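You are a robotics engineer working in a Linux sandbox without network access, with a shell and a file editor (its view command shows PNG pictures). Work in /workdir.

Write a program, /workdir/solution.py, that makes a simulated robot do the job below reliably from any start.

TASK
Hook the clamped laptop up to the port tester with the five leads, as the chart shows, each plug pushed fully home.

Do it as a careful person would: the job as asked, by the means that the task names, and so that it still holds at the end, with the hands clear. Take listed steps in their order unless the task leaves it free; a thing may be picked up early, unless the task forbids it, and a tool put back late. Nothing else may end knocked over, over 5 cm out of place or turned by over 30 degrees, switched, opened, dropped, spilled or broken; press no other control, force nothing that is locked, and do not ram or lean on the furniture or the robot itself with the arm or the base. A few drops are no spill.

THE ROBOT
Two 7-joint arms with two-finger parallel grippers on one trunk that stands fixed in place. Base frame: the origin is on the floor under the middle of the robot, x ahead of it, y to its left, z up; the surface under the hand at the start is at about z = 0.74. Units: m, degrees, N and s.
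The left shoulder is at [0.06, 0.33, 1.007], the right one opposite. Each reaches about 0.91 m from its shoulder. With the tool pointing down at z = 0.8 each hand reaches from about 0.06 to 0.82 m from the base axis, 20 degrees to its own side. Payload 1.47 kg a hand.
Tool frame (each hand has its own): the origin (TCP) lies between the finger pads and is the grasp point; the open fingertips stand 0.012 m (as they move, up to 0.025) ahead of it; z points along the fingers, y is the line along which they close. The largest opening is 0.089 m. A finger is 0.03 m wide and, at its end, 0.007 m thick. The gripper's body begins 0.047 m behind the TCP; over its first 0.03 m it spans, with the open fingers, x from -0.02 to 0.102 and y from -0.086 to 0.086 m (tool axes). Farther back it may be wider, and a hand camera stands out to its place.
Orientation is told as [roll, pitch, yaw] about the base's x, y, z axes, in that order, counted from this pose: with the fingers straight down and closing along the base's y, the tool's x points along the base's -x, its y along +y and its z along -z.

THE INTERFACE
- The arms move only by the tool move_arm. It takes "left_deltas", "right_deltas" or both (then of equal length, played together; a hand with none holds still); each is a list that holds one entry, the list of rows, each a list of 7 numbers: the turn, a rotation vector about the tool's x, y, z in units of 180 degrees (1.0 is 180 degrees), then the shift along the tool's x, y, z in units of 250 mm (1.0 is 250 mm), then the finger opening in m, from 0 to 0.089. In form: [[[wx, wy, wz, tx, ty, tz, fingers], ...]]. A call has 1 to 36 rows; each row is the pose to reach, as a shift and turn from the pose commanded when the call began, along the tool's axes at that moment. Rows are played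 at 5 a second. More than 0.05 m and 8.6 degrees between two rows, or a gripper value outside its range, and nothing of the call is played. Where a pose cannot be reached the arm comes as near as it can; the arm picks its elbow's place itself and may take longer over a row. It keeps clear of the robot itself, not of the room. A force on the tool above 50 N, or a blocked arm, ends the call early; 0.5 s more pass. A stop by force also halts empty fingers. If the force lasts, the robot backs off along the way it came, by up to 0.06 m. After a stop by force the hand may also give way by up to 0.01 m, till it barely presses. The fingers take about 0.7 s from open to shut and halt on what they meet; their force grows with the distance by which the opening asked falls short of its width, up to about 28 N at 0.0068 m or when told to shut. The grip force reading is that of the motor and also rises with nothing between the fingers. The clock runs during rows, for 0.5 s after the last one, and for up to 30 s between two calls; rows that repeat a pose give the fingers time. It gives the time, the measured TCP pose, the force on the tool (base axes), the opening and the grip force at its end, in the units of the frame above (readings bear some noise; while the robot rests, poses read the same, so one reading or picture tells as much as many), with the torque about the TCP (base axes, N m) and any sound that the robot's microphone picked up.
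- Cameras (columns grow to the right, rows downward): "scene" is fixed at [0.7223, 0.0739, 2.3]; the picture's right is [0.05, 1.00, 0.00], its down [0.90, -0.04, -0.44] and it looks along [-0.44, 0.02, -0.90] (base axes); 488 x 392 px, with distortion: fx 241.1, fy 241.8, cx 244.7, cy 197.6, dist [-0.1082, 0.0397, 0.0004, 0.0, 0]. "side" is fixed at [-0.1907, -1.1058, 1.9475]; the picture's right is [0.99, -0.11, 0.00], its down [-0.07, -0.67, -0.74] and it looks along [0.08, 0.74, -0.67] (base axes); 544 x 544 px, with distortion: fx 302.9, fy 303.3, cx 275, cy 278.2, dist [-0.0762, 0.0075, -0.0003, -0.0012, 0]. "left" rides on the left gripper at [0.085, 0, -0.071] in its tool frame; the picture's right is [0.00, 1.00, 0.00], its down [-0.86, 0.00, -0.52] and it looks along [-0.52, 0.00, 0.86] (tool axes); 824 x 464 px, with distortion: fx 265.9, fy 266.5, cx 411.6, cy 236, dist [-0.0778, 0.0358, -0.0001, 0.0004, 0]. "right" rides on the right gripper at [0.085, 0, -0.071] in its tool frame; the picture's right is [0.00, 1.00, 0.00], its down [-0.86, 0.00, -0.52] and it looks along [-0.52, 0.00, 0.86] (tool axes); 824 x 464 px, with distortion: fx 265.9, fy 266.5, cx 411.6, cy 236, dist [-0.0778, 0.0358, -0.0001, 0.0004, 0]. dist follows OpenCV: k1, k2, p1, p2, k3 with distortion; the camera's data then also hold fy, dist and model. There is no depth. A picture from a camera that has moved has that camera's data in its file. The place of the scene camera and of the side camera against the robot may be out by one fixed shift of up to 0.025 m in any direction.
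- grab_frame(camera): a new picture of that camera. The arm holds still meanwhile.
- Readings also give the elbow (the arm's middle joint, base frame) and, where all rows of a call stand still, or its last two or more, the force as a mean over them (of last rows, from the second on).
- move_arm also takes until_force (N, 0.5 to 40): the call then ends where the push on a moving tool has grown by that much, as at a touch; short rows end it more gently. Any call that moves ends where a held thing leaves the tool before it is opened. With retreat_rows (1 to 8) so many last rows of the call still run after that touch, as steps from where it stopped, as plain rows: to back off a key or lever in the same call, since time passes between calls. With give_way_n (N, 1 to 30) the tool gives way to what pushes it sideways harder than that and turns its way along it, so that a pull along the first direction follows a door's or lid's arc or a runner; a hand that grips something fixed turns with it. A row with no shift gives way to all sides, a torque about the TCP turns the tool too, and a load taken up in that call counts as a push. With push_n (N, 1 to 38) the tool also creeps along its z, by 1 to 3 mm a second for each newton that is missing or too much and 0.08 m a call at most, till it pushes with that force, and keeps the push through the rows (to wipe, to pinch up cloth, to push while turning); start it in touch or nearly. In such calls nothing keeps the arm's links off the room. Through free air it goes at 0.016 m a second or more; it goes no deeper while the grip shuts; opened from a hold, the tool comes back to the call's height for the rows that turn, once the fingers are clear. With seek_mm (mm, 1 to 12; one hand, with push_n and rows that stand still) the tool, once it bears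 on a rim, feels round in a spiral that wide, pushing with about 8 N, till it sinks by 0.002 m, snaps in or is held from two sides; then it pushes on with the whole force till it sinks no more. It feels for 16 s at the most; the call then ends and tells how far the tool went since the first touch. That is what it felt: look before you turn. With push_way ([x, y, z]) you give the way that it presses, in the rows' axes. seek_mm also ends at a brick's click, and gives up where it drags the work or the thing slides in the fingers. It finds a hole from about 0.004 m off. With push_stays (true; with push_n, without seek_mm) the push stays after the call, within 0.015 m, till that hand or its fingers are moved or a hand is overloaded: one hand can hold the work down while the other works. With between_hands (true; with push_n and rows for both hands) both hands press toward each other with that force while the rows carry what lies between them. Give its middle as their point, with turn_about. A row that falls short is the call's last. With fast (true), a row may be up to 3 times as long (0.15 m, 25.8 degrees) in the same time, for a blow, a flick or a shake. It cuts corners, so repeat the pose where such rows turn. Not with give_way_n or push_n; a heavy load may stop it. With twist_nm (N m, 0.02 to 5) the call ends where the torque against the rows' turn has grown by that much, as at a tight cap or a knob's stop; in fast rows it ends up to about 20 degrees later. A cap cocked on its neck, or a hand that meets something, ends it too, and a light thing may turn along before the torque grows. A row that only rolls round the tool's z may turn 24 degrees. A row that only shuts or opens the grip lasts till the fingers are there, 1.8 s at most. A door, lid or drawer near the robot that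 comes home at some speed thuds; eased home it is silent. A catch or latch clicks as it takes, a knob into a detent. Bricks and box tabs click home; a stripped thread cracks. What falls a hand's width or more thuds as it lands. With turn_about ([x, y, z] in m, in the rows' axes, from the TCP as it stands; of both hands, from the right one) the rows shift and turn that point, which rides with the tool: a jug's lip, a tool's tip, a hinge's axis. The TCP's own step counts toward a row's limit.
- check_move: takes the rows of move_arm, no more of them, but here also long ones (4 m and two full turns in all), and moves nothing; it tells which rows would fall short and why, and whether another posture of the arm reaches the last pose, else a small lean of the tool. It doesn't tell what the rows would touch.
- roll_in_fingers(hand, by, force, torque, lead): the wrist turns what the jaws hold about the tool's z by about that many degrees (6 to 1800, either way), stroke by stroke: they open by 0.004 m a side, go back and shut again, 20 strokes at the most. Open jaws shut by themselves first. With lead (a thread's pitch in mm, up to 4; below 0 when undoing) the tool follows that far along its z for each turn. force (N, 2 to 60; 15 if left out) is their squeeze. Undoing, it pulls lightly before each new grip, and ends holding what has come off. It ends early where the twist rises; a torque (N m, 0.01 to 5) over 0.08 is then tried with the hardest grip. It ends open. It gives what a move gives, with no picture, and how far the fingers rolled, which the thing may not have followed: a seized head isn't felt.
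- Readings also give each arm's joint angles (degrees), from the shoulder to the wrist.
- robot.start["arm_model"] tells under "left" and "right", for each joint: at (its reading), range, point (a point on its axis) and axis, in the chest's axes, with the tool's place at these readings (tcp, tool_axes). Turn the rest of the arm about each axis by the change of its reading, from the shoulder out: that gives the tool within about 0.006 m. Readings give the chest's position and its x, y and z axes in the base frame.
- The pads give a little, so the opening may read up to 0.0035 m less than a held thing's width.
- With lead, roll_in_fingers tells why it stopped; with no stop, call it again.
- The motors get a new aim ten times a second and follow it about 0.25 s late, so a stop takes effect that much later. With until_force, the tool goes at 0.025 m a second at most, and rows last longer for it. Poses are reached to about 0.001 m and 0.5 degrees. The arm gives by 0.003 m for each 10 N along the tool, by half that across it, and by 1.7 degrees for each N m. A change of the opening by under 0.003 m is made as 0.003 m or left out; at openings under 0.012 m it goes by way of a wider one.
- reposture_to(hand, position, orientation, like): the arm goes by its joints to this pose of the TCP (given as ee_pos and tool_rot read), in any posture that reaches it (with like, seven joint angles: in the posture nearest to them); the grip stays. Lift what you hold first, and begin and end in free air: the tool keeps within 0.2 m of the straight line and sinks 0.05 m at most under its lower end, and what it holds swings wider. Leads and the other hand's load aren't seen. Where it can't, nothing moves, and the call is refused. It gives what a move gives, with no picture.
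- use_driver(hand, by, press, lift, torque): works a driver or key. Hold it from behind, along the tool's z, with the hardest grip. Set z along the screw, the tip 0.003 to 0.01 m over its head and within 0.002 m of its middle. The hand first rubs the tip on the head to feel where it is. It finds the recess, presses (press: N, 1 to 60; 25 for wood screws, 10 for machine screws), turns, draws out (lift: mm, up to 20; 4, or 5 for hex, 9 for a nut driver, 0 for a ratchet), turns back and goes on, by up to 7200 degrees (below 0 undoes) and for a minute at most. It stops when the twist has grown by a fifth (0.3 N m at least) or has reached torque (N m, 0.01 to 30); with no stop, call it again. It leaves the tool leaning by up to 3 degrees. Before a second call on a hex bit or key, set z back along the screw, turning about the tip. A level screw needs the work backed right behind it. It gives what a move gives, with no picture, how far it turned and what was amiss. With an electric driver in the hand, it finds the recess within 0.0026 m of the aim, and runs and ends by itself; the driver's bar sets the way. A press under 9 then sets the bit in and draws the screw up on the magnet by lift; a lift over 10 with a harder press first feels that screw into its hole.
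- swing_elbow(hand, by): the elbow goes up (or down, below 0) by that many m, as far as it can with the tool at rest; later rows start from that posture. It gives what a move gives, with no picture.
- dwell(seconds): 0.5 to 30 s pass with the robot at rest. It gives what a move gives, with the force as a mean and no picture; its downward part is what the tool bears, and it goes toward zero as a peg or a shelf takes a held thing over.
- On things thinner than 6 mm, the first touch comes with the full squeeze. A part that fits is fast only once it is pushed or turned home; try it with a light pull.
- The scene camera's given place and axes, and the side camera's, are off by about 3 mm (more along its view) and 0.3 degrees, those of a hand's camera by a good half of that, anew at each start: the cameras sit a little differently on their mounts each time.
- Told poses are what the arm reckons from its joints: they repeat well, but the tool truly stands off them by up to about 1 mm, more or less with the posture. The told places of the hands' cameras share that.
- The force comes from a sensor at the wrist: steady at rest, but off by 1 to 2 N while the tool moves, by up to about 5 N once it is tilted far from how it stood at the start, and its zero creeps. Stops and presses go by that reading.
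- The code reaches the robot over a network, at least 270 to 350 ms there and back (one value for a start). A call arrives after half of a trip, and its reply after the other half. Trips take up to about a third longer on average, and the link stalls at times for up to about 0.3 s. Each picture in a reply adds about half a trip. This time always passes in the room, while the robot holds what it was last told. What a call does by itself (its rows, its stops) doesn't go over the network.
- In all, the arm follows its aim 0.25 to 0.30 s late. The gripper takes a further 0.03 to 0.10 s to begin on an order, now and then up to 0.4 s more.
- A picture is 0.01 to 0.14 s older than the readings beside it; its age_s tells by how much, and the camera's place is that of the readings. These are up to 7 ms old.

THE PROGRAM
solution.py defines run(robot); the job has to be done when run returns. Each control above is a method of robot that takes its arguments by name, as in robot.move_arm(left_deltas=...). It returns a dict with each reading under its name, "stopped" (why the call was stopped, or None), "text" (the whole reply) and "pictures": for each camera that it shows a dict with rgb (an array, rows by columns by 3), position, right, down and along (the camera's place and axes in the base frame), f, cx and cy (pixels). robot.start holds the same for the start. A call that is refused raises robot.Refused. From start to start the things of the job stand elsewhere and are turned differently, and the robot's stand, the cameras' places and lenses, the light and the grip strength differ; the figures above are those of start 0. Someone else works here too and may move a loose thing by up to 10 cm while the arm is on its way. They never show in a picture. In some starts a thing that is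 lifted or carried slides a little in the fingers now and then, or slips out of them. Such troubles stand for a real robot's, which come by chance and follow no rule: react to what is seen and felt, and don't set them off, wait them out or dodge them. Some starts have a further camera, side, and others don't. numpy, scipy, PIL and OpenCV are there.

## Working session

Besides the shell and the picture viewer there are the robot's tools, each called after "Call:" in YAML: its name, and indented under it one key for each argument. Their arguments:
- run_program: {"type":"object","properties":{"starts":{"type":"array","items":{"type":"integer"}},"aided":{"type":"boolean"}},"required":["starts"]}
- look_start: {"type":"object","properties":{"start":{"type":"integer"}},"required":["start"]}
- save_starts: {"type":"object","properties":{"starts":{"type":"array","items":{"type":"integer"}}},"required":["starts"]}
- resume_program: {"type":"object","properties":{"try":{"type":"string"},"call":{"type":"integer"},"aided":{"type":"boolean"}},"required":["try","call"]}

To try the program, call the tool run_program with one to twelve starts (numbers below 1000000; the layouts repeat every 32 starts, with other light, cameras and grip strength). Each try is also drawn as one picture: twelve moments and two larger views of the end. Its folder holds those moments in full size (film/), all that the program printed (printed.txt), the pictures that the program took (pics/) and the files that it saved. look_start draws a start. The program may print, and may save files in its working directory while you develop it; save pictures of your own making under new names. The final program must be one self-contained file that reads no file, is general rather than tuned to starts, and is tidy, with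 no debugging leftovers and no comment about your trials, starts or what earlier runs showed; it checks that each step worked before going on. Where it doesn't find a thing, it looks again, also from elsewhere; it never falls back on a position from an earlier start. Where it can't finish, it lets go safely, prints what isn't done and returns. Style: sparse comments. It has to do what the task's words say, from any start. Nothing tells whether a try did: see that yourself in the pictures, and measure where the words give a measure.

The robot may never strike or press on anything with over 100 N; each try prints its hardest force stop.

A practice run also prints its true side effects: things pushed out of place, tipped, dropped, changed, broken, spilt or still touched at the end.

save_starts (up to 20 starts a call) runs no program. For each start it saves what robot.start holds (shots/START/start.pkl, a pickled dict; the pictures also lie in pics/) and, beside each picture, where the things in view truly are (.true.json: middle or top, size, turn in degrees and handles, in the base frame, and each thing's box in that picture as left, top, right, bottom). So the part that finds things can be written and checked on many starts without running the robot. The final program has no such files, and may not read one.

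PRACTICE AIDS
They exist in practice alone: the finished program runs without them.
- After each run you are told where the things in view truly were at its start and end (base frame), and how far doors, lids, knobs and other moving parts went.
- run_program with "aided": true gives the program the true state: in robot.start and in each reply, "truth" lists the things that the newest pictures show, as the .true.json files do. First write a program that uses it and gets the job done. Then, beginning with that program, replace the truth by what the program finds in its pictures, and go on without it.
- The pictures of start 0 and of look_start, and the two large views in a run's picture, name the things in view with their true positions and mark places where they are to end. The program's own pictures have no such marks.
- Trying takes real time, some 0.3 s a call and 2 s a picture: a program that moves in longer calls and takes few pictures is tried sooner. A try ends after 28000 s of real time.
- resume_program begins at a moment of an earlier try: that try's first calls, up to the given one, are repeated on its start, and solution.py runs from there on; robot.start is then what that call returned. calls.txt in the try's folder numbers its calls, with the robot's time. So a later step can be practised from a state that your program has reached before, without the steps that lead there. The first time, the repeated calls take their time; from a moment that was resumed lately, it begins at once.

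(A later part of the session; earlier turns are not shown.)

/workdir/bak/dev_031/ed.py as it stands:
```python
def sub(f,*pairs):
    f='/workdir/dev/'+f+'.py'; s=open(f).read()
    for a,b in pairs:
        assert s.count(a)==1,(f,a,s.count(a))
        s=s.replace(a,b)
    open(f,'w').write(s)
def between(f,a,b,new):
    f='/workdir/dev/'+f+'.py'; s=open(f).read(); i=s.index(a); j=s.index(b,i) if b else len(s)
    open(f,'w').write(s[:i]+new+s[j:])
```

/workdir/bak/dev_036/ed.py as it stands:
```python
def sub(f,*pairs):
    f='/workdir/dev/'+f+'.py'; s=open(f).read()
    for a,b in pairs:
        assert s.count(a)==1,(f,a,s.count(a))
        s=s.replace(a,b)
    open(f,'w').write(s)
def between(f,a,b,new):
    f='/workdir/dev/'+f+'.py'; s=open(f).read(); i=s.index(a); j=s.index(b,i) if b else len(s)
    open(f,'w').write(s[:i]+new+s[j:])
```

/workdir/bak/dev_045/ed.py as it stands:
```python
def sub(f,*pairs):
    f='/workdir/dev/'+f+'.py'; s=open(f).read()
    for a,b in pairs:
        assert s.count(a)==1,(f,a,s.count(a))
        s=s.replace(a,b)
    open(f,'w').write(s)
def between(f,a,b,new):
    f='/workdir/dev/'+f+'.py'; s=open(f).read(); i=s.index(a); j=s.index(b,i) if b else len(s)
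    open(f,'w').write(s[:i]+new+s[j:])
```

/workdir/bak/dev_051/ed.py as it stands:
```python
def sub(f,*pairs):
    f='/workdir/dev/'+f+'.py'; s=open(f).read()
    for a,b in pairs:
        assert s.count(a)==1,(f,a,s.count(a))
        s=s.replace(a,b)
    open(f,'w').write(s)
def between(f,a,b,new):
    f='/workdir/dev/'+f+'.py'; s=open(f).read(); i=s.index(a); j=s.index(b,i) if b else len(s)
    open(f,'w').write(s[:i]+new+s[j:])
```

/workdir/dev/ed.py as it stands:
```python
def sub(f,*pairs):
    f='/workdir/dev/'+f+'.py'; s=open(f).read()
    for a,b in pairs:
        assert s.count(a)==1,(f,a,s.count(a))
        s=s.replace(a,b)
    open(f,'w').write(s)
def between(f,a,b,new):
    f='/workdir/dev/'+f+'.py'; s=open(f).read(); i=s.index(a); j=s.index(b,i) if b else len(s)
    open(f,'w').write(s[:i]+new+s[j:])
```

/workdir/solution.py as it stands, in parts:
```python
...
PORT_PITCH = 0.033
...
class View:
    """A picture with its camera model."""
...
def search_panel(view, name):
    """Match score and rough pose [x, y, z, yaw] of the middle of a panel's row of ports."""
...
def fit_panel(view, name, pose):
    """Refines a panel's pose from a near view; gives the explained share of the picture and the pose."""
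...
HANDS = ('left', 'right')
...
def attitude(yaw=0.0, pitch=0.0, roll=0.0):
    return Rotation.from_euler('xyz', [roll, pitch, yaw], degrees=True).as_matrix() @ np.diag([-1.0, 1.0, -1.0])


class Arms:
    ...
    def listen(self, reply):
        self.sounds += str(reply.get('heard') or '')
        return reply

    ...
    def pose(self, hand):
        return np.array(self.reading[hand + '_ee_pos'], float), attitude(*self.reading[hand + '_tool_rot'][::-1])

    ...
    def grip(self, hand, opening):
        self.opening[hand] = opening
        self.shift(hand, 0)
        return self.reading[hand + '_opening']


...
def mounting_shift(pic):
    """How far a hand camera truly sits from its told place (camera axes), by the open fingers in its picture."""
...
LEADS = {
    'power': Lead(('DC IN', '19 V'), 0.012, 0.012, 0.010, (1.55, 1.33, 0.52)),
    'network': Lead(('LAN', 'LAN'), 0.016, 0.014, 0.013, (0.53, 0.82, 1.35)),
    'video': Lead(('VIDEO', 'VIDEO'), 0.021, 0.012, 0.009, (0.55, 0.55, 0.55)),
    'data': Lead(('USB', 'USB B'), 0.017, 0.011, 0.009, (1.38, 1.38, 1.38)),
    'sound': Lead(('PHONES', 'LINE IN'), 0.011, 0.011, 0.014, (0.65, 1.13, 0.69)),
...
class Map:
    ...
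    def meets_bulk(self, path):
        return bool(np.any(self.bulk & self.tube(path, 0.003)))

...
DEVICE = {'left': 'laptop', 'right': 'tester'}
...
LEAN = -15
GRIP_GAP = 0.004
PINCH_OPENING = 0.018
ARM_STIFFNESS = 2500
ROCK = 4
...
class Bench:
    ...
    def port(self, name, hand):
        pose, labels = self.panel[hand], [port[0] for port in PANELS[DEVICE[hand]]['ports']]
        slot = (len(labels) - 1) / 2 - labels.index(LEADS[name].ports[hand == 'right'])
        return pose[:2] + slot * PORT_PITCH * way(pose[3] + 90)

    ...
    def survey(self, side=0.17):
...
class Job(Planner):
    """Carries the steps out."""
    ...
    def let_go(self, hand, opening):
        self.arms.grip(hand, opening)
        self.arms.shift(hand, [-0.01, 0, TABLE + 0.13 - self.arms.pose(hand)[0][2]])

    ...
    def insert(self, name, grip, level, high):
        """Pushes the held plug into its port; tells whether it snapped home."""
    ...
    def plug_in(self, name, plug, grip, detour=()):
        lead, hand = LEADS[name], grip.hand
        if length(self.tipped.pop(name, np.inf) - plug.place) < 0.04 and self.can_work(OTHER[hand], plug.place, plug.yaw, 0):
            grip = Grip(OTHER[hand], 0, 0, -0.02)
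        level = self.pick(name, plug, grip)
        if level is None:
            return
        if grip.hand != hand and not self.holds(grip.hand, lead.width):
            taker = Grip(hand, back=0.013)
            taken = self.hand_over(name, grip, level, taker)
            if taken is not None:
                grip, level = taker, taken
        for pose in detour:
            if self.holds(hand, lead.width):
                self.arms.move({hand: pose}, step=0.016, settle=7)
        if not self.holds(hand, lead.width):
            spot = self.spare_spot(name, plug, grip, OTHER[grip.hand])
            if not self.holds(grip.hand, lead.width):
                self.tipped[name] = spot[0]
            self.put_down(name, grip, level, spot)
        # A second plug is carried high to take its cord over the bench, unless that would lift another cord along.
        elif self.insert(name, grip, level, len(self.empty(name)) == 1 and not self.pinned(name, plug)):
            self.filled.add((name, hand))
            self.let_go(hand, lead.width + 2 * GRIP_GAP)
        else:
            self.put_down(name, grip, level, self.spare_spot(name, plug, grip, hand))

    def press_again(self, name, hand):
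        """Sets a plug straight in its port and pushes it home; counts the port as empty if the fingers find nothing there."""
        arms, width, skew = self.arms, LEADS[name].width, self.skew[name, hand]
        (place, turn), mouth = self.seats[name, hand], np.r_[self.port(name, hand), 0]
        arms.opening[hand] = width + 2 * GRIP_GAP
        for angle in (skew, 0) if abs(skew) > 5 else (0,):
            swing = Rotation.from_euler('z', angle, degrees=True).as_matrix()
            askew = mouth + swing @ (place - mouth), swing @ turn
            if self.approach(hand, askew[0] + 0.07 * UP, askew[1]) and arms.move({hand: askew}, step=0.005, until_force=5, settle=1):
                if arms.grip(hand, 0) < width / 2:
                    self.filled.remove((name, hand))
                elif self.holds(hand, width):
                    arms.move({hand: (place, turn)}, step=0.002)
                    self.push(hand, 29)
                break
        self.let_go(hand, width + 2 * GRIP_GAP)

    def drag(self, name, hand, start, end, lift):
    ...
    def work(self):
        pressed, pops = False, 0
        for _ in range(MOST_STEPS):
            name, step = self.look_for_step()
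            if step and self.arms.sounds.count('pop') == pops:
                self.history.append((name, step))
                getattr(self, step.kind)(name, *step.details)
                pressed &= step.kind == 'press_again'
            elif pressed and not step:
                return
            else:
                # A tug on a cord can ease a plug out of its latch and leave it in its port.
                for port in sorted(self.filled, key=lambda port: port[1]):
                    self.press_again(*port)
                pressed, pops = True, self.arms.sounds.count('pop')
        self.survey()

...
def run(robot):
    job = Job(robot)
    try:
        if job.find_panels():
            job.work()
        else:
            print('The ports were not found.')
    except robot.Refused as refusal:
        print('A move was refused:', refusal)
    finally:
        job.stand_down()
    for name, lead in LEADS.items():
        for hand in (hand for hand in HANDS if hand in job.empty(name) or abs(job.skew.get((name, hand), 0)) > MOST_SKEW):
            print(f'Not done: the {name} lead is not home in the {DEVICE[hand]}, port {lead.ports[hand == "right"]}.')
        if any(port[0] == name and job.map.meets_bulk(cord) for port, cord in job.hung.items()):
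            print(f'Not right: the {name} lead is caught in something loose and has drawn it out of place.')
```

```bash
cd /workdir; cp solution.py bak/solution_055.py; cat > dev/st.py <<'EOF'
# st.py RUN : STATE of a final-build run, from its pictures
import sys,glob,json,cv2
exec(open('/workdir/bak/solution_055.py').read())
def load(f):
    d=json.load(open(f[:-4]+'.json')); d['rgb']=cv2.imread(f)[...,::-1]; return d
num=lambda f:int(f.split('/')[-1].split('_')[0])
S=dict(shift={},panel={},filled=[(n,h) for n in LEADS for h in HANDS])
for h in HANDS:
    fs=sorted(glob.glob(f'/workdir/runs/{sys.argv[1]}/pics/*_{h}.png'),key=num)
    p=search_panel(View(load(fs[0])),DEVICE[h])[1]; sh=mounting_shift(load(fs[1]))[1]; v=View(load(fs[2]),sh)
    sc,p=max((fit_panel(v,DEVICE[h],p+[d,s*PORT_PITCH,0,0]) for d in (0,-.009,.009) for s in (0,-1,1)),key=lambda f:f[0])
    S['shift'][h]=sh.tolist(); S['panel'][h]=p.tolist()
print('STATE=',S)
EOF
cat > dev/x23.py <<'EOF'

np.set_printoptions(precision=1,suppress=True,linewidth=200)
def run(robot):
    j=Job(robot); s=STATE; a=j.arms
    j.shift={k:np.array(v) for k,v in s['shift'].items()}; j.panel={k:np.array(v) for k,v in s['panel'].items()}; j.filled=set(map(tuple,s['filled']))
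    for n,h in j.filled: j.seats[n,h]=(np.r_[j.port(n,h)-[0.033,0],0.8045],attitude(0,LEAN))
    L=open('log.txt','w')
    def see(tag):
        r=a.listen(robot.grab_frame(camera='scene')); T=[t for t in r['truth'] if 'plug' in t['name']]
        if tag=='start': print(T[0],file=L)
        T.sort(key=lambda t:-t['centre'][1])
        print(tag,a.sounds,'|',' '.join('%s %.1f/%s'%(t['name'][0],(t['centre'][0]-j.face)*1000,[v for k,v in t.items() if 'turn' in k or 'yaw' in k][0]) for t in T),file=L,flush=True); a.sounds=''
    j.survey(); print(j.skew,file=L); see('start')
    for order in (['data','sound','video','network','power'],['video','sound','data'],['sound','video']):
        for n in order:
            j.press_again(n,'left'); see(n)
    j.survey(); print(j.skew,file=L)
EOF
python dev/st.py 055_start29 > /tmp/st.txt; cat /tmp/st.txt; cat bak/solution_055.py /tmp/st.txt dev/x23.py > solution.py
```

```text
STATE= {'shift': {'left': [0.0014999999999999998, 0.0003, 0.0014999999999999998], 'right': [0.0007, -0.0021, -0.0013999999999999998]}, 'panel': {'left': [0.7348441521658663, 0.16048424804649034, 0.7804322231067734, 0.054092138552179043], 'right': [0.7360408629458391, -0.15118222913895313, 0.7819047580465164, -0.09231493036233894]}, 'filled': [('power', 'left'), ('power', 'right'), ('network', 'left'), ('network', 'right'), ('video', 'left'), ('video', 'right'), ('data', 'left'), ('data', 'right'), ('sound', 'left'), ('sound', 'right')]}
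```

Call:
resume_program:
  try: "runs/055_start29"
  call: 301
  aided: true

```text
start 29: the program ran to its end; ended at 806 s after 97 calls; force stops 0; side effects: none; picture: runs/056_start29/film.png
truly, at the start (base frame, m): power lead middle [0.521, 0.146, 0.743]; power plug middle [0.658, 0.147, 0.746], turned -102.0 degrees; power plug middle [0.646, 0.09, 0.746], turned -102.0 degrees; network lead middle [0.538, -0.224, 0.743]; network plug middle [0.677, -0.234, 0.747], turned -106.0 degrees; network plug middle [0.66, -0.29, 0.747], turned -106.0 degrees; video lead middle [0.543, -0.077, 0.743]; video plug middle [0.643, 0.018, 0.746], turned -59.0 degrees; video plug middle [0.673, -0.032, 0.746], turned -60.0 degrees; data lead middle [0.422, 0.271, 0.742]; data plug middle [0.558, 0.283, 0.745], turned -97.0 degrees; data plug middle [0.551, 0.226, 0.745], turned -97.0 degrees; sound lead middle [0.521, -0.128, 0.744]; sound plug middle [0.657, -0.089, 0.746], turned -85.0 degrees; sound plug middle [0.658, -0.146, 0.745], turned -88.0 degrees
truly, at the end (base frame, m): power lead middle [0.62, 0.08, 0.758]; power plug middle [0.721, 0.243, 0.782], turned -90.0 degrees; power plug middle [0.721, -0.084, 0.782], turned -91.0 degrees; network lead middle [0.619, 0.048, 0.763]; network plug middle [0.722, 0.211, 0.782], turned -92.0 degrees; network plug middle [0.723, -0.116, 0.782], turned -90.0 degrees; video lead middle [0.621, 0.014, 0.761]; video plug middle [0.72, 0.177, 0.781], turned -90.0 degrees; video plug middle [0.72, -0.149, 0.782], turned -91.0 degrees; data lead middle [0.631, -0.036, 0.764]; data plug middle [0.72, 0.144, 0.781], turned -90.0 degrees; data plug middle [0.721, -0.216, 0.782], turned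 -90.0 degrees; sound lead middle [0.63, -0.07, 0.761]; sound plug middle [0.723, 0.111, 0.782], turned -90.0 degrees; sound plug middle [0.723, -0.248, 0.782], turned -91.0 degrees; swab tube middle [0.725, -0.387, 0.784], turned -90.0 degrees
```

```bash
cd /workdir; cat runs/056_start29/log.txt
```

```text
{('data', 'left'): np.int64(2), ('data', 'right'): np.int64(0), ('network', 'left'): np.int64(3), ('network', 'right'): np.int64(0), ('power', 'left'): np.int64(1), ('power', 'right'): np.int64(0), ('sound', 'left'): np.int64(3), ('sound', 'right'): np.int64(0), ('video', 'left'): np.int64(4), ('video', 'right'): np.int64(1)}
{'name': 'power plug', 'centre': [0.721, 0.243, 0.782], 'size': [0.012, 0.012, 0.048], 'yaw': -91.0, 'tilt': 90, 'foot_top_z': [0.776, 0.788]}
start  | p -14.4/-91.0 n -13.4/-90.0 v -15.4/-89.0 d -15.4/-90.0 s -12.4/-89.0 p -14.4/-90.0 n -12.4/-90.0 v -15.4/-90.0 d -14.4/-90.0 s -12.4/-91.0
data  | p -14.4/-91.0 n -13.4/-90.0 v -15.4/-91.0 d -15.4/-90.0 s -12.4/-89.0 p -14.4/-90.0 n -12.4/-90.0 v -15.4/-90.0 d -14.4/-90.0 s -12.4/-91.0
sound  | p -14.4/-91.0 n -13.4/-90.0 v -15.4/-91.0 d -15.4/-90.0 s -12.4/-89.0 p -14.4/-90.0 n -12.4/-90.0 v -15.4/-90.0 d -14.4/-90.0 s -12.4/-91.0
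video  | p -14.4/-91.0 n -13.4/-93.0 v -15.4/-90.0 d -15.4/-90.0 s -12.4/-89.0 p -14.4/-90.0 n -12.4/-90.0 v -15.4/-90.0 d -14.4/-90.0 s -12.4/-91.0
network  | p -14.4/-91.0 n -13.4/-90.0 v -15.4/-90.0 d -15.4/-90.0 s -12.4/-89.0 p -14.4/-90.0 n -12.4/-90.0 v -15.4/-90.0 d -14.4/-90.0 s -12.4/-91.0
power  | p -14.4/-90.0 n -13.4/-90.0 v -15.4/-90.0 d -15.4/-90.0 s -12.4/-89.0 p -14.4/-90.0 n -12.4/-90.0 v -15.4/-90.0 d -14.4/-90.0 s -12.4/-91.0
video  | p -14.4/-90.0 n -13.4/-92.0 v -15.4/-90.0 d -15.4/-90.0 s -12.4/-89.0 p -14.4/-90.0 n -12.4/-90.0 v -15.4/-91.0 d -14.4/-90.0 s -12.4/-91.0
sound  | p -14.4/-90.0 n -13.4/-92.0 v -15.4/-90.0 d -15.4/-90.0 s -12.4/-90.0 p -14.4/-90.0 n -12.4/-90.0 v -15.4/-91.0 d -14.4/-90.0 s -12.4/-91.0
data  | p -14.4/-90.0 n -13.4/-92.0 v -15.4/-90.0 d -15.4/-90.0 s -12.4/-90.0 p -14.4/-90.0 n -12.4/-90.0 v -15.4/-91.0 d -14.4/-90.0 s -12.4/-91.0
sound  | p -14.4/-90.0 n -13.4/-92.0 v -15.4/-90.0 d -15.4/-90.0 s -12.4/-90.0 p -14.4/-90.0 n -12.4/-90.0 v -15.4/-91.0 d -14.4/-90.0 s -12.4/-91.0
video  | p -14.4/-90.0 n -13.4/-92.0 v -15.4/-90.0 d -15.4/-90.0 s -12.4/-90.0 p -14.4/-91.0 n -12.4/-90.0 v -15.4/-91.0 d -14.4/-90.0 s -12.4/-91.0
{('data', 'left'): np.int64(2), ('data', 'right'): np.int64(1), ('network', 'left'): np.int64(0), ('network', 'right'): np.int64(0), ('power', 'left'): np.int64(3), ('power', 'right'): np.int64(1), ('sound', 'left'): np.int64(2), ('sound', 'right'): np.int64(0), ('video', 'left'): np.int64(3), ('video', 'right'): np.int64(0)}
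```

```bash
cd /workdir; cat > /tmp/e.py <<'EOF'
import sys; sys.path.insert(0,'dev')
from ed import *
sub('p5',("GRIP_GAP = 0.004\n","GRIP_GAP = 0.004\nPORT_GAP = 0.0025\n"))
sub('p6',
("""            self.filled.add((name, hand))
            self.let_go(hand, lead.width + 2 * GRIP_GAP)""","""            self.filled.add((name, hand))
            self.let_go(hand, lead.width + 2 * PORT_GAP)"""),
("        arms.opening[hand] = width + 2 * GRIP_GAP\n        for angle","        arms.opening[hand] = width + 2 * PORT_GAP\n        for angle"),
("                break\n        self.let_go(hand, width + 2 * GRIP_GAP)","                break\n        self.let_go(hand, width + 2 * PORT_GAP)"))
EOF
python /tmp/e.py; cat > dev/x23.py <<'EOF'

np.set_printoptions(precision=1,suppress=True,linewidth=200)
def run(robot):
    j=Job(robot); s=STATE; a=j.arms
    j.shift={k:np.array(v) for k,v in s['shift'].items()}; j.panel={k:np.array(v) for k,v in s['panel'].items()}; j.filled=set(map(tuple,s['filled']))
    for n,h in j.filled: j.seats[n,h]=(np.r_[j.port(n,h)-[0.033,0],0.8045],attitude(0,LEAN))
    L=open('log.txt','w')
    def see(tag):
        r=a.listen(robot.grab_frame(camera='scene')); T=[t for t in r['truth'] if 'plug' in t['name']]
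        T.sort(key=lambda t:-t['centre'][1])
        print(tag,a.sounds,'|',' '.join('%s %.1f/%s'%(t['name'][0],(t['centre'][0]-j.face)*1000,t['yaw']) for t in T),file=L,flush=True); a.sounds=''
    j.survey(); see('start')
    play=a.play; hand='left'
    def spy(*k,**o):
        play(*k,**o); r=a.reading; print('     ',(a.pose(hand)[0]-j.seats[n,hand][0])*1000,r[hand+'_opening'],r[hand+'_force'],(r['stopped'] or '')[:20],file=L)
        if n=='video' and first: see('   ')
    a.play=spy; first=True
    for hand,order in (('left',['video','data','network','video']),('right',['video','network','power','data','sound'])):
        for n in order:
            j.press_again(n,hand); see(n); first=False
EOF
cat dev/p?.py /tmp/st.txt dev/x23.py > solution.py
```

```text
(no output)
```

Call:
resume_program:
  try: "runs/055_start29"
  call: 301
  aided: true

```text
start 29: the program ran to its end; ended at 794 s after 93 calls; force stops 0; side effects: none; picture: runs/057_start29/film.png
truly, at the start (base frame, m): power lead middle [0.521, 0.146, 0.743]; power plug middle [0.658, 0.147, 0.746], turned -102.0 degrees; power plug middle [0.646, 0.09, 0.746], turned -102.0 degrees; network lead middle [0.538, -0.224, 0.743]; network plug middle [0.677, -0.234, 0.747], turned -106.0 degrees; network plug middle [0.66, -0.29, 0.747], turned -106.0 degrees; video lead middle [0.543, -0.077, 0.743]; video plug middle [0.643, 0.018, 0.746], turned -59.0 degrees; video plug middle [0.673, -0.032, 0.746], turned -60.0 degrees; data lead middle [0.422, 0.271, 0.742]; data plug middle [0.558, 0.283, 0.745], turned -97.0 degrees; data plug middle [0.551, 0.226, 0.745], turned -97.0 degrees; sound lead middle [0.521, -0.128, 0.744]; sound plug middle [0.657, -0.089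, 0.746], turned -85.0 degrees; sound plug middle [0.658, -0.146, 0.745], turned -88.0 degrees
truly, at the end (base frame, m): power lead middle [0.62, 0.079, 0.759]; power plug middle [0.721, 0.243, 0.782], turned -91.0 degrees; power plug middle [0.721, -0.084, 0.782], turned -90.0 degrees; network lead middle [0.619, 0.047, 0.763]; network plug middle [0.722, 0.21, 0.782], turned -92.0 degrees; network plug middle [0.722, -0.117, 0.782], turned -90.0 degrees; video lead middle [0.621, 0.014, 0.76]; video plug middle [0.72, 0.177, 0.781], turned -90.0 degrees; video plug middle [0.72, -0.15, 0.781], turned -90.0 degrees; data lead middle [0.63, -0.036, 0.763]; data plug middle [0.72, 0.144, 0.781], turned -90.0 degrees; data plug middle [0.721, -0.216, 0.781], turned -90.0 degrees; sound lead middle [0.63, -0.07, 0.761]; sound plug middle [0.723, 0.11, 0.782], turned -89.0 degrees; sound plug middle [0.723, -0.249, 0.782], turned -90.0 degrees; swab tube middle [0.725, -0.387, 0.784], turned -90.0 degrees
```

```bash
cd /workdir; cat runs/057_start29/log.txt
```

```text
start  | p -14.4/-91.0 n -13.4/-90.0 v -15.4/-89.0 d -15.4/-90.0 s -12.4/-89.0 p -14.4/-90.0 n -12.4/-90.0 v -15.4/-90.0 d -14.4/-90.0 s -12.4/-91.0
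      [-0.1  0.1 70.5] 0.0255 [0.2, -0.2, -0.4] 
     | p -14.4/-91.0 n -13.4/-90.0 v -15.4/-89.0 d -15.4/-90.0 s -12.4/-89.0 p -14.4/-90.0 n -12.4/-90.0 v -15.4/-90.0 d -14.4/-90.0 s -12.4/-91.0
      [ 0.1 -0.2  0. ] 0.0255 [0.2, 0.0, -0.5] 
     | p -14.4/-91.0 n -13.4/-90.0 v -15.4/-89.0 d -15.4/-90.0 s -12.4/-89.0 p -14.4/-90.0 n -12.4/-90.0 v -15.4/-90.0 d -14.4/-90.0 s -12.4/-91.0
      [-0.1 -0.1  0.2] 0.0211 [-0.2, -0.1, -0.2] 
     | p -14.4/-91.0 n -13.4/-90.0 v -15.4/-90.0 d -15.4/-90.0 s -12.4/-89.0 p -14.4/-90.0 n -12.4/-90.0 v -15.4/-90.0 d -14.4/-90.0 s -12.4/-91.0
      [-0.3  0.1 -0.1] 0.0211 [-0.2, -0.1, -0.5] 
     | p -14.4/-91.0 n -13.4/-90.0 v -15.4/-91.0 d -15.4/-90.0 s -12.4/-89.0 p -14.4/-90.0 n -12.4/-90.0 v -15.4/-90.0 d -14.4/-90.0 s -12.4/-91.0
      [ 0.9 -0.4 -0.1] 0.0211 [-27.7, 5.9, 8.8] 
     | p -14.4/-91.0 n -13.4/-90.0 v -14.4/-90.0 d -15.4/-90.0 s -12.4/-89.0 p -14.4/-90.0 n -12.4/-90.0 v -15.4/-90.0 d -14.4/-90.0 s -12.4/-91.0
      [ 0.3 -0.3 -0.9] 0.0211 [-0.2, 0.1, -0.3] 
     | p -14.4/-91.0 n -13.4/-90.0 v -15.4/-90.0 d -15.4/-90.0 s -12.4/-89.0 p -14.4/-90.0 n -12.4/-90.0 v -15.4/-90.0 d -14.4/-90.0 s -12.4/-91.0
      [ 0.4 -0.3 -0.5] 0.0255 [0.0, 0.1, 0.4] 
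     | p -14.4/-91.0 n -13.4/-93.0 v -15.4/-90.0 d -15.4/-86.0 s -12.4/-89.0 p -14.4/-90.0 n -12.4/-90.0 v -15.4/-90.0 d -14.4/-90.0 s -12.4/-91.0
      [-9.8 -0.1 65.5] 0.026 [0.3, -0.1, -0.4] 
     | p -14.4/-91.0 n -13.4/-93.0 v -15.4/-90.0 d -15.4/-86.0 s -12.4/-89.0 p -14.4/-90.0 n -12.4/-90.0 v -15.4/-90.0 d -14.4/-90.0 s -12.4/-91.0
video  | p -14.4/-91.0 n -13.4/-93.0 v -15.4/-90.0 d -15.4/-86.0 s -12.4/-89.0 p -14.4/-90.0 n -12.4/-90.0 v -15.4/-90.0 d -14.4/-90.0 s -12.4/-91.0
      [ 0.4  0.1 69.7] 0.022 [0.2, -0.3, -0.1] 
      [-0.1  0.   0.3] 0.022 [0.2, 0.0, -0.3] 
      [-0.3 -0.3  0.4] 0.0172 [-0.2, -0.6, -0.3] 
      [-0.6 -0.6  0.2] 0.0172 [-0.8, -0.5, 1.2] 
      [ 2.5 -0.4 -0.8] 0.0167 [-27.6, 5.2, 9.9] 
      [ 1.8 -0.1 -1.6] 0.0167 [-1.6, -0.8, -0.3] 
      [ 3.  -0.5 -0.2] 0.0216 [0.5, -2.2, 0.4] 
      [-7.8  0.6 64.7] 0.022 [0.2, -0.2, -0.2] 
data  | p -14.4/-91.0 n -13.4/-93.0 v -15.4/-91.0 d -15.4/-90.0 s -12.4/-89.0 p -14.4/-90.0 n -12.4/-90.0 v -15.4/-90.0 d -14.4/-90.0 s -12.4/-91.0
      [-0.1 -0.5 70.6] 0.022 [0.5, -0.2, -0.3] 
      [ 0.6  0.3 -0.1] 0.022 [0.2, -0.1, -0.3] 
      [0.7 0.1 0.1] 0.0161 [0.4, -0.5, -0.3] 
      [0.8 0.1 0.4] 0.0161 [2.5, -0.5, -0.2] 
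      [ 2.4 -0.8  0.8] 0.0161 [-28.8, 4.9, 10.5] 
      [ 1.8 -0.2 -0.2] 0.0161 [-0.8, -0.1, 1.3] 
      [ 1.6  0.1 -0.6] 0.0211 [0.4, 0.0, -0.2] 
      [-9.5  0.3 63.9] 0.0209 [-0.1, 0.2, -1.3] 
network  | p -14.4/-91.0 n -13.4/-90.0 v -15.4/-90.0 d -15.4/-90.0 s -12.4/-89.0 p -14.4/-90.0 n -12.4/-90.0 v -15.4/-90.0 d -14.4/-90.0 s -12.4/-91.0
      [ 1.  -0.9 71.7] 0.026 [0.1, 0.4, -0.4] 
      [0.3 0.7 0.3] 0.026 [0.1, 0.1, -0.2] 
      [0.1 0.4 0.2] 0.0211 [-0.2, -0.3, -0.2] 
      [-0.   0.3  0.2] 0.0211 [-1.0, 0.1, 1.6] 
      [ 1.5 -0.6  0.4] 0.0211 [-29.8, 5.5, 12.2] 
      [ 0.9 -0.3 -0.6] 0.0211 [-0.4, 0.4, 1.6] 
      [ 0.6 -0.7 -1. ] 0.0255 [-0.3, -0.9, -0.5] 
      [-9.3 -0.1 65.4] 0.026 [0.4, -0.1, -0.5] 
video  | p -14.4/-91.0 n -13.4/-92.0 v -15.4/-90.0 d -15.4/-90.0 s -12.4/-89.0 p -14.4/-90.0 n -12.4/-90.0 v -15.4/-91.0 d -14.4/-90.0 s -12.4/-91.0
      [-1.1  0.6 72.2] 0.0255 [0.1, 0.3, 0.2] 
      [-0.8  0.8  0.1] 0.0255 [-0.4, -0.3, 2.0] 
      [-0.5  1.2 -0.3] 0.0211 [-0.9, -0.1, 2.7] 
      [-0.5  1.6 -0.3] 0.0211 [0.0, 1.9, 2.5] 
      [ 1.   1.5 -0.5] 0.0209 [-28.2, -4.5, 12.0] 
      [-0.   1.3 -1. ] 0.0209 [0.8, 2.7, 0.5] 
      [ 0.1 -0.2 -1. ] 0.026 [-0.4, -0.5, -0.2] 
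      [-9.8  0.4 65.5] 0.026 [-0.2, 0.2, 0.1] 
video  | p -14.4/-91.0 n -13.4/-92.0 v -15.4/-90.0 d -15.4/-90.0 s -12.4/-89.0 p -14.4/-90.0 n -13.4/-91.0 v -15.4/-90.0 d -14.4/-90.0 s -12.4/-91.0
      [-0.1 -0.9 69.8] 0.0209 [-0.2, 0.3, 0.2] 
      [ 0.6 -0.2  0.6] 0.0209 [-0.2, 0.2, 0.2] 
      [0.5 0.8 0.8] 0.0161 [-0.6, 2.1, 0.4] 
      [0.4 0.7 0.7] 0.0161 [-0.2, 3.2, 1.1] 
      [1.6 1.5 1.1] 0.0161 [-29.0, -4.2, 11.1] 
      [0.9 0.9 0.4] 0.0161 [2.3, 4.4, 0.2] 
      [0.9 0.8 0.4] 0.0209 [0.0, 0.3, 0.3] 
      [-9.4  0.6 64. ] 0.0209 [0.1, 0.3, 0.1] 
network  | p -14.4/-91.0 n -13.4/-92.0 v -15.4/-90.0 d -15.4/-90.0 s -12.4/-89.0 p -14.4/-90.0 n -13.4/-90.0 v -15.4/-90.0 d -14.4/-90.0 s -12.4/-91.0
      [ 0.1 -0.1 70.4] 0.0167 [0.1, 0.3, 0.1] 
      [ 0.4 -0.   0.1] 0.0167 [-0.2, 0.3, 0.3] 
      [-0.1  0.9  0.1] 0.0121 [-0.8, 2.3, 0.4] 
      [-0.1  0.8  0.1] 0.0121 [0.9, 3.9, 0.3] 
      [0.7 1.3 0.2] 0.0121 [-29.1, -4.6, 9.0] 
      [-0.1  1.  -0.7] 0.0121 [0.8, 4.0, 0.1] 
      [-0.1  0.9 -0.7] 0.0172 [-0.3, 0.2, 0.2] 
      [-9.3 -1.1 66.1] 0.0172 [0.0, 0.3, 0.1] 
power  | p -14.4/-91.0 n -13.4/-92.0 v -15.4/-90.0 d -15.4/-90.0 s -12.4/-89.0 p -14.4/-90.0 n -13.4/-90.0 v -15.4/-90.0 d -14.4/-90.0 s -12.4/-91.0
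      [-1.3  0.6 70. ] 0.022 [-0.2, 0.6, 0.2] 
      [-0.3 -0.1 -0.1] 0.022 [0.0, 0.3, 0.2] 
      [-0.3  1.3 -0.1] 0.0167 [-0.2, 2.7, 0.1] 
      [-0.2  0.9  0. ] 0.0167 [-2.7, 3.8, 0.2] 
      [ 0.5  1.  -0.4] 0.0172 [-29.0, -0.6, 9.2] 
      [ 0.1  0.5 -1.1] 0.0172 [1.4, 5.2, 0.3] 
      [ 0.1  0.5 -1. ] 0.022 [-0.1, 0.5, 0.2] 
      [-10.   -1.   66.8] 0.022 [-0.1, 0.4, 0.3] 
data  | p -14.4/-91.0 n -13.4/-92.0 v -15.4/-90.0 d -15.4/-90.0 s -12.4/-89.0 p -14.4/-90.0 n -13.4/-90.0 v -15.4/-90.0 d -14.4/-90.0 s -12.4/-90.0
      [ 0.2 -0.1 69.7] 0.0161 [-0.2, 0.3, 0.1] 
      [ 0.1  0.8 -0.1] 0.0161 [-0.3, 0.4, 0.3] 
      [ 0.1  0.7 -0.1] 0.0112 [-0.2, 0.5, 0.4] 
      [ 0.1  0.6 -0.1] 0.0112 [0.1, 2.2, 0.2] 
      [ 1.3  1.1 -0.3] 0.0112 [-30.8, -1.4, 11.0] 
      [ 0.4  0.6 -1.2] 0.0112 [4.3, 3.6, 0.2] 
      [-0.5 -0.5 -0.3] 0.0161 [-0.3, 0.6, 0.0] 
      [-10.5  -0.5  65.6] 0.0161 [0.2, 0.2, 0.1] 
sound  | p -14.4/-91.0 n -13.4/-92.0 v -15.4/-90.0 d -15.4/-90.0 s -12.4/-89.0 p -14.4/-90.0 n -13.4/-90.0 v -15.4/-90.0 d -14.4/-90.0 s -12.4/-90.0
```

```bash
cd /workdir; cp bak/dev_055/p?.py dev/; cat > /tmp/e.py <<'EOF'
import sys; sys.path.insert(0,'dev')
from ed import *
sub('p6',
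("for port in sorted(self.filled, key=lambda port: port[1]):","for port in sorted(self.filled, key=lambda port: (port[1], -LEADS[port[0]].width)):"),
("""        if any(port[0] == name and job.map.meets_bulk(cord) for port, cord in job.hung.items()):
            print(f'Not right: the {name} lead is caught in something loose and has drawn it out of place.')""",
"""    if any(job.map.meets_bulk(cord) for cord in job.hung.values()):
        print('Not right: a lead is caught in something loose and has drawn it out of place.')"""))
EOF
python /tmp/e.py; cat > dev/x23.py <<'EOF'

np.set_printoptions(precision=1,suppress=True,linewidth=200)
def run(robot):
    j=Job(robot); s=STATE; a=j.arms
    j.shift={k:np.array(v) for k,v in s['shift'].items()}; j.panel={k:np.array(v) for k,v in s['panel'].items()}; j.filled=set(map(tuple,s['filled']))
    for n,h in j.filled: j.seats[n,h]=(np.r_[j.port(n,h)-[0.033,0],0.8045],attitude(0,LEAN))
    L=open('log.txt','w')
    def see(tag):
        r=a.listen(robot.grab_frame(camera='scene')); T=[t for t in r['truth'] if 'plug' in t['name']]
        T.sort(key=lambda t:-t['centre'][1])
        print(tag,a.sounds,'|',' '.join('%s %.1f/%s'%(t['name'][0],(t['centre'][0]-j.face)*1000,t['yaw']) for t in T[:5]),file=L,flush=True); a.sounds=''
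    j.survey(); see('start')
    lg=j.let_go
    for stages in ((0,),(0.002,),(-0.003,0.001),(0.001,0.004)):
        def let_go(hand,o):
            if n=='video':
                for st in stages:
                    print('   ',st,a.grip(hand,LEADS[n].width+st),a.reading[hand+'_grasp_force'],file=L); see('   ')
            lg(hand,o)
        j.let_go=let_go
        for n in ('video','data','network'):
            j.press_again(n,'left'); see(n)
EOF
cat dev/p?.py /tmp/st.txt dev/x23.py > solution.py
```

```text
(no output)
```

Call:
resume_program:
  try: "runs/055_start29"
  call: 301
  aided: true

```text
start 29: the program ran to its end; ended at 846 s after 124 calls; force stops 0; side effects: none; picture: runs/058_start29/film.png
truly, at the start (base frame, m): power lead middle [0.521, 0.146, 0.743]; power plug middle [0.658, 0.147, 0.746], turned -102.0 degrees; power plug middle [0.646, 0.09, 0.746], turned -102.0 degrees; network lead middle [0.538, -0.224, 0.743]; network plug middle [0.677, -0.234, 0.747], turned -106.0 degrees; network plug middle [0.66, -0.29, 0.747], turned -106.0 degrees; video lead middle [0.543, -0.077, 0.743]; video plug middle [0.643, 0.018, 0.746], turned -59.0 degrees; video plug middle [0.673, -0.032, 0.746], turned -60.0 degrees; data lead middle [0.422, 0.271, 0.742]; data plug middle [0.558, 0.283, 0.745], turned -97.0 degrees; data plug middle [0.551, 0.226, 0.745], turned -97.0 degrees; sound lead middle [0.521, -0.128, 0.744]; sound plug middle [0.657, -0.089, 0.746], turned -85.0 degrees; sound plug middle [0.658, -0.146, 0.745], turned -88.0 degrees
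truly, at the end (base frame, m): power lead middle [0.62, 0.08, 0.759]; power plug middle [0.72, 0.243, 0.782], turned -91.0 degrees; power plug middle [0.721, -0.084, 0.782], turned -91.0 degrees; network lead middle [0.619, 0.047, 0.763]; network plug middle [0.722, 0.21, 0.782], turned -90.0 degrees; network plug middle [0.723, -0.116, 0.782], turned -90.0 degrees; video lead middle [0.621, 0.014, 0.761]; video plug middle [0.72, 0.177, 0.781], turned -90.0 degrees; video plug middle [0.72, -0.149, 0.782], turned -91.0 degrees; data lead middle [0.631, -0.036, 0.764]; data plug middle [0.72, 0.144, 0.781], turned -90.0 degrees; data plug middle [0.721, -0.216, 0.782], turned -90.0 degrees; sound lead middle [0.629, -0.07, 0.761]; sound plug middle [0.723, 0.11, 0.782], turned -89.0 degrees; sound plug middle [0.723, -0.248, 0.782], turned -91.0 degrees; screen cloth middle [0.525, -0.525, 0.756], its own corners [[0.497, -0.408, 0.741], [0.529, -0.502, 0.741], [0.615, -0.65, 0.743], [0.46, -0.497, 0.742]], 28% lying open
```

```bash
cd /workdir; cat runs/058_start29/log.txt
```

```text
start  | p -14.4/-91.0 n -13.4/-90.0 v -15.4/-89.0 d -15.4/-90.0 s -12.4/-89.0
    0 0.0209 0.8
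     | p -14.4/-91.0 n -13.4/-92.0 v -15.4/-90.0 d -15.4/-90.0 s -12.4/-89.0
video  | p -14.4/-91.0 n -13.4/-93.0 v -15.4/-90.0 d -15.4/-90.0 s -12.4/-89.0
data  | p -14.4/-91.0 n -13.4/-92.0 v -15.4/-91.0 d -15.4/-90.0 s -12.4/-88.0
network  | p -15.4/-91.0 n -13.4/-90.0 v -15.4/-88.0 d -15.4/-90.0 s -12.4/-88.0
    0.002 0.0229 0.1
     | p -15.4/-91.0 n -13.4/-90.0 v -15.4/-90.0 d -15.4/-90.0 s -12.4/-88.0
video  | p -15.4/-91.0 n -13.4/-92.0 v -15.4/-90.0 d -15.4/-90.0 s -12.4/-88.0
data  | p -15.4/-91.0 n -13.4/-92.0 v -15.4/-90.0 d -15.4/-90.0 s -12.4/-89.0
network  | p -15.4/-91.0 n -13.4/-90.0 v -15.4/-90.0 d -15.4/-90.0 s -12.4/-89.0
    -0.003 0.0211 17.8
     | p -15.4/-91.0 n -13.4/-90.0 v -15.4/-90.0 d -15.4/-90.0 s -12.4/-89.0
    0.001 0.022 0.1
     | p -15.4/-91.0 n -13.4/-92.0 v -15.4/-90.0 d -15.4/-90.0 s -12.4/-89.0
video  | p -15.4/-91.0 n -13.4/-92.0 v -15.4/-90.0 d -15.4/-90.0 s -12.4/-89.0
data  | p -15.4/-91.0 n -13.4/-92.0 v -15.4/-90.0 d -15.4/-90.0 s -12.4/-89.0
network  | p -15.4/-91.0 n -13.4/-90.0 v -15.4/-90.0 d -15.4/-90.0 s -12.4/-89.0
    0.001 0.0216 0.7
     | p -15.4/-91.0 n -13.4/-92.0 v -15.4/-90.0 d -15.4/-90.0 s -12.4/-89.0
    0.004 0.0244 0.1
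     | p -15.4/-91.0 n -13.4/-92.0 v -15.4/-90.0 d -15.4/-90.0 s -12.4/-89.0
video  | p -15.4/-91.0 n -13.4/-92.0 v -15.4/-90.0 d -15.4/-90.0 s -12.4/-89.0
data  | p -15.4/-91.0 n -13.4/-92.0 v -15.4/-90.0 d -15.4/-90.0 s -12.4/-89.0
network  | p -15.4/-91.0 n -13.4/-90.0 v -15.4/-90.0 d -15.4/-90.0 s -12.4/-89.0
```

```bash
cd /workdir; cat dev/p?.py > solution.py; diff bak/solution_055.py solution.py; cp solution.py bak/solution_059.py; python -c "import solution"; python -c "
import random; r=random.SystemRandom(); s=[r.randrange(200,1000000) for _ in range(12)]; print(s,[x%32 for x in s])"
```

```text
1130c1130
<                 for port in sorted(self.filled, key=lambda port: port[1]):
---
>                 for port in sorted(self.filled, key=lambda port: (port[1], -LEADS[port[0]].width)):
1158,1159c1158,1159
<         if any(port[0] == name and job.map.meets_bulk(cord) for port, cord in job.hung.items()):
<             print(f'Not right: the {name} lead is caught in something loose and has drawn it out of place.')
---
>     if any(job.map.meets_bulk(cord) for cord in job.hung.values()):
>         print('Not right: a lead is caught in something loose and has drawn it out of place.')
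[641674, 267351, 972617, 285923, 914483, 365219, 488393, 628522, 44626, 764773, 460845, 98751] [10, 23, 9, 3, 19, 3, 9, 10, 18, 5, 13, 31]
```

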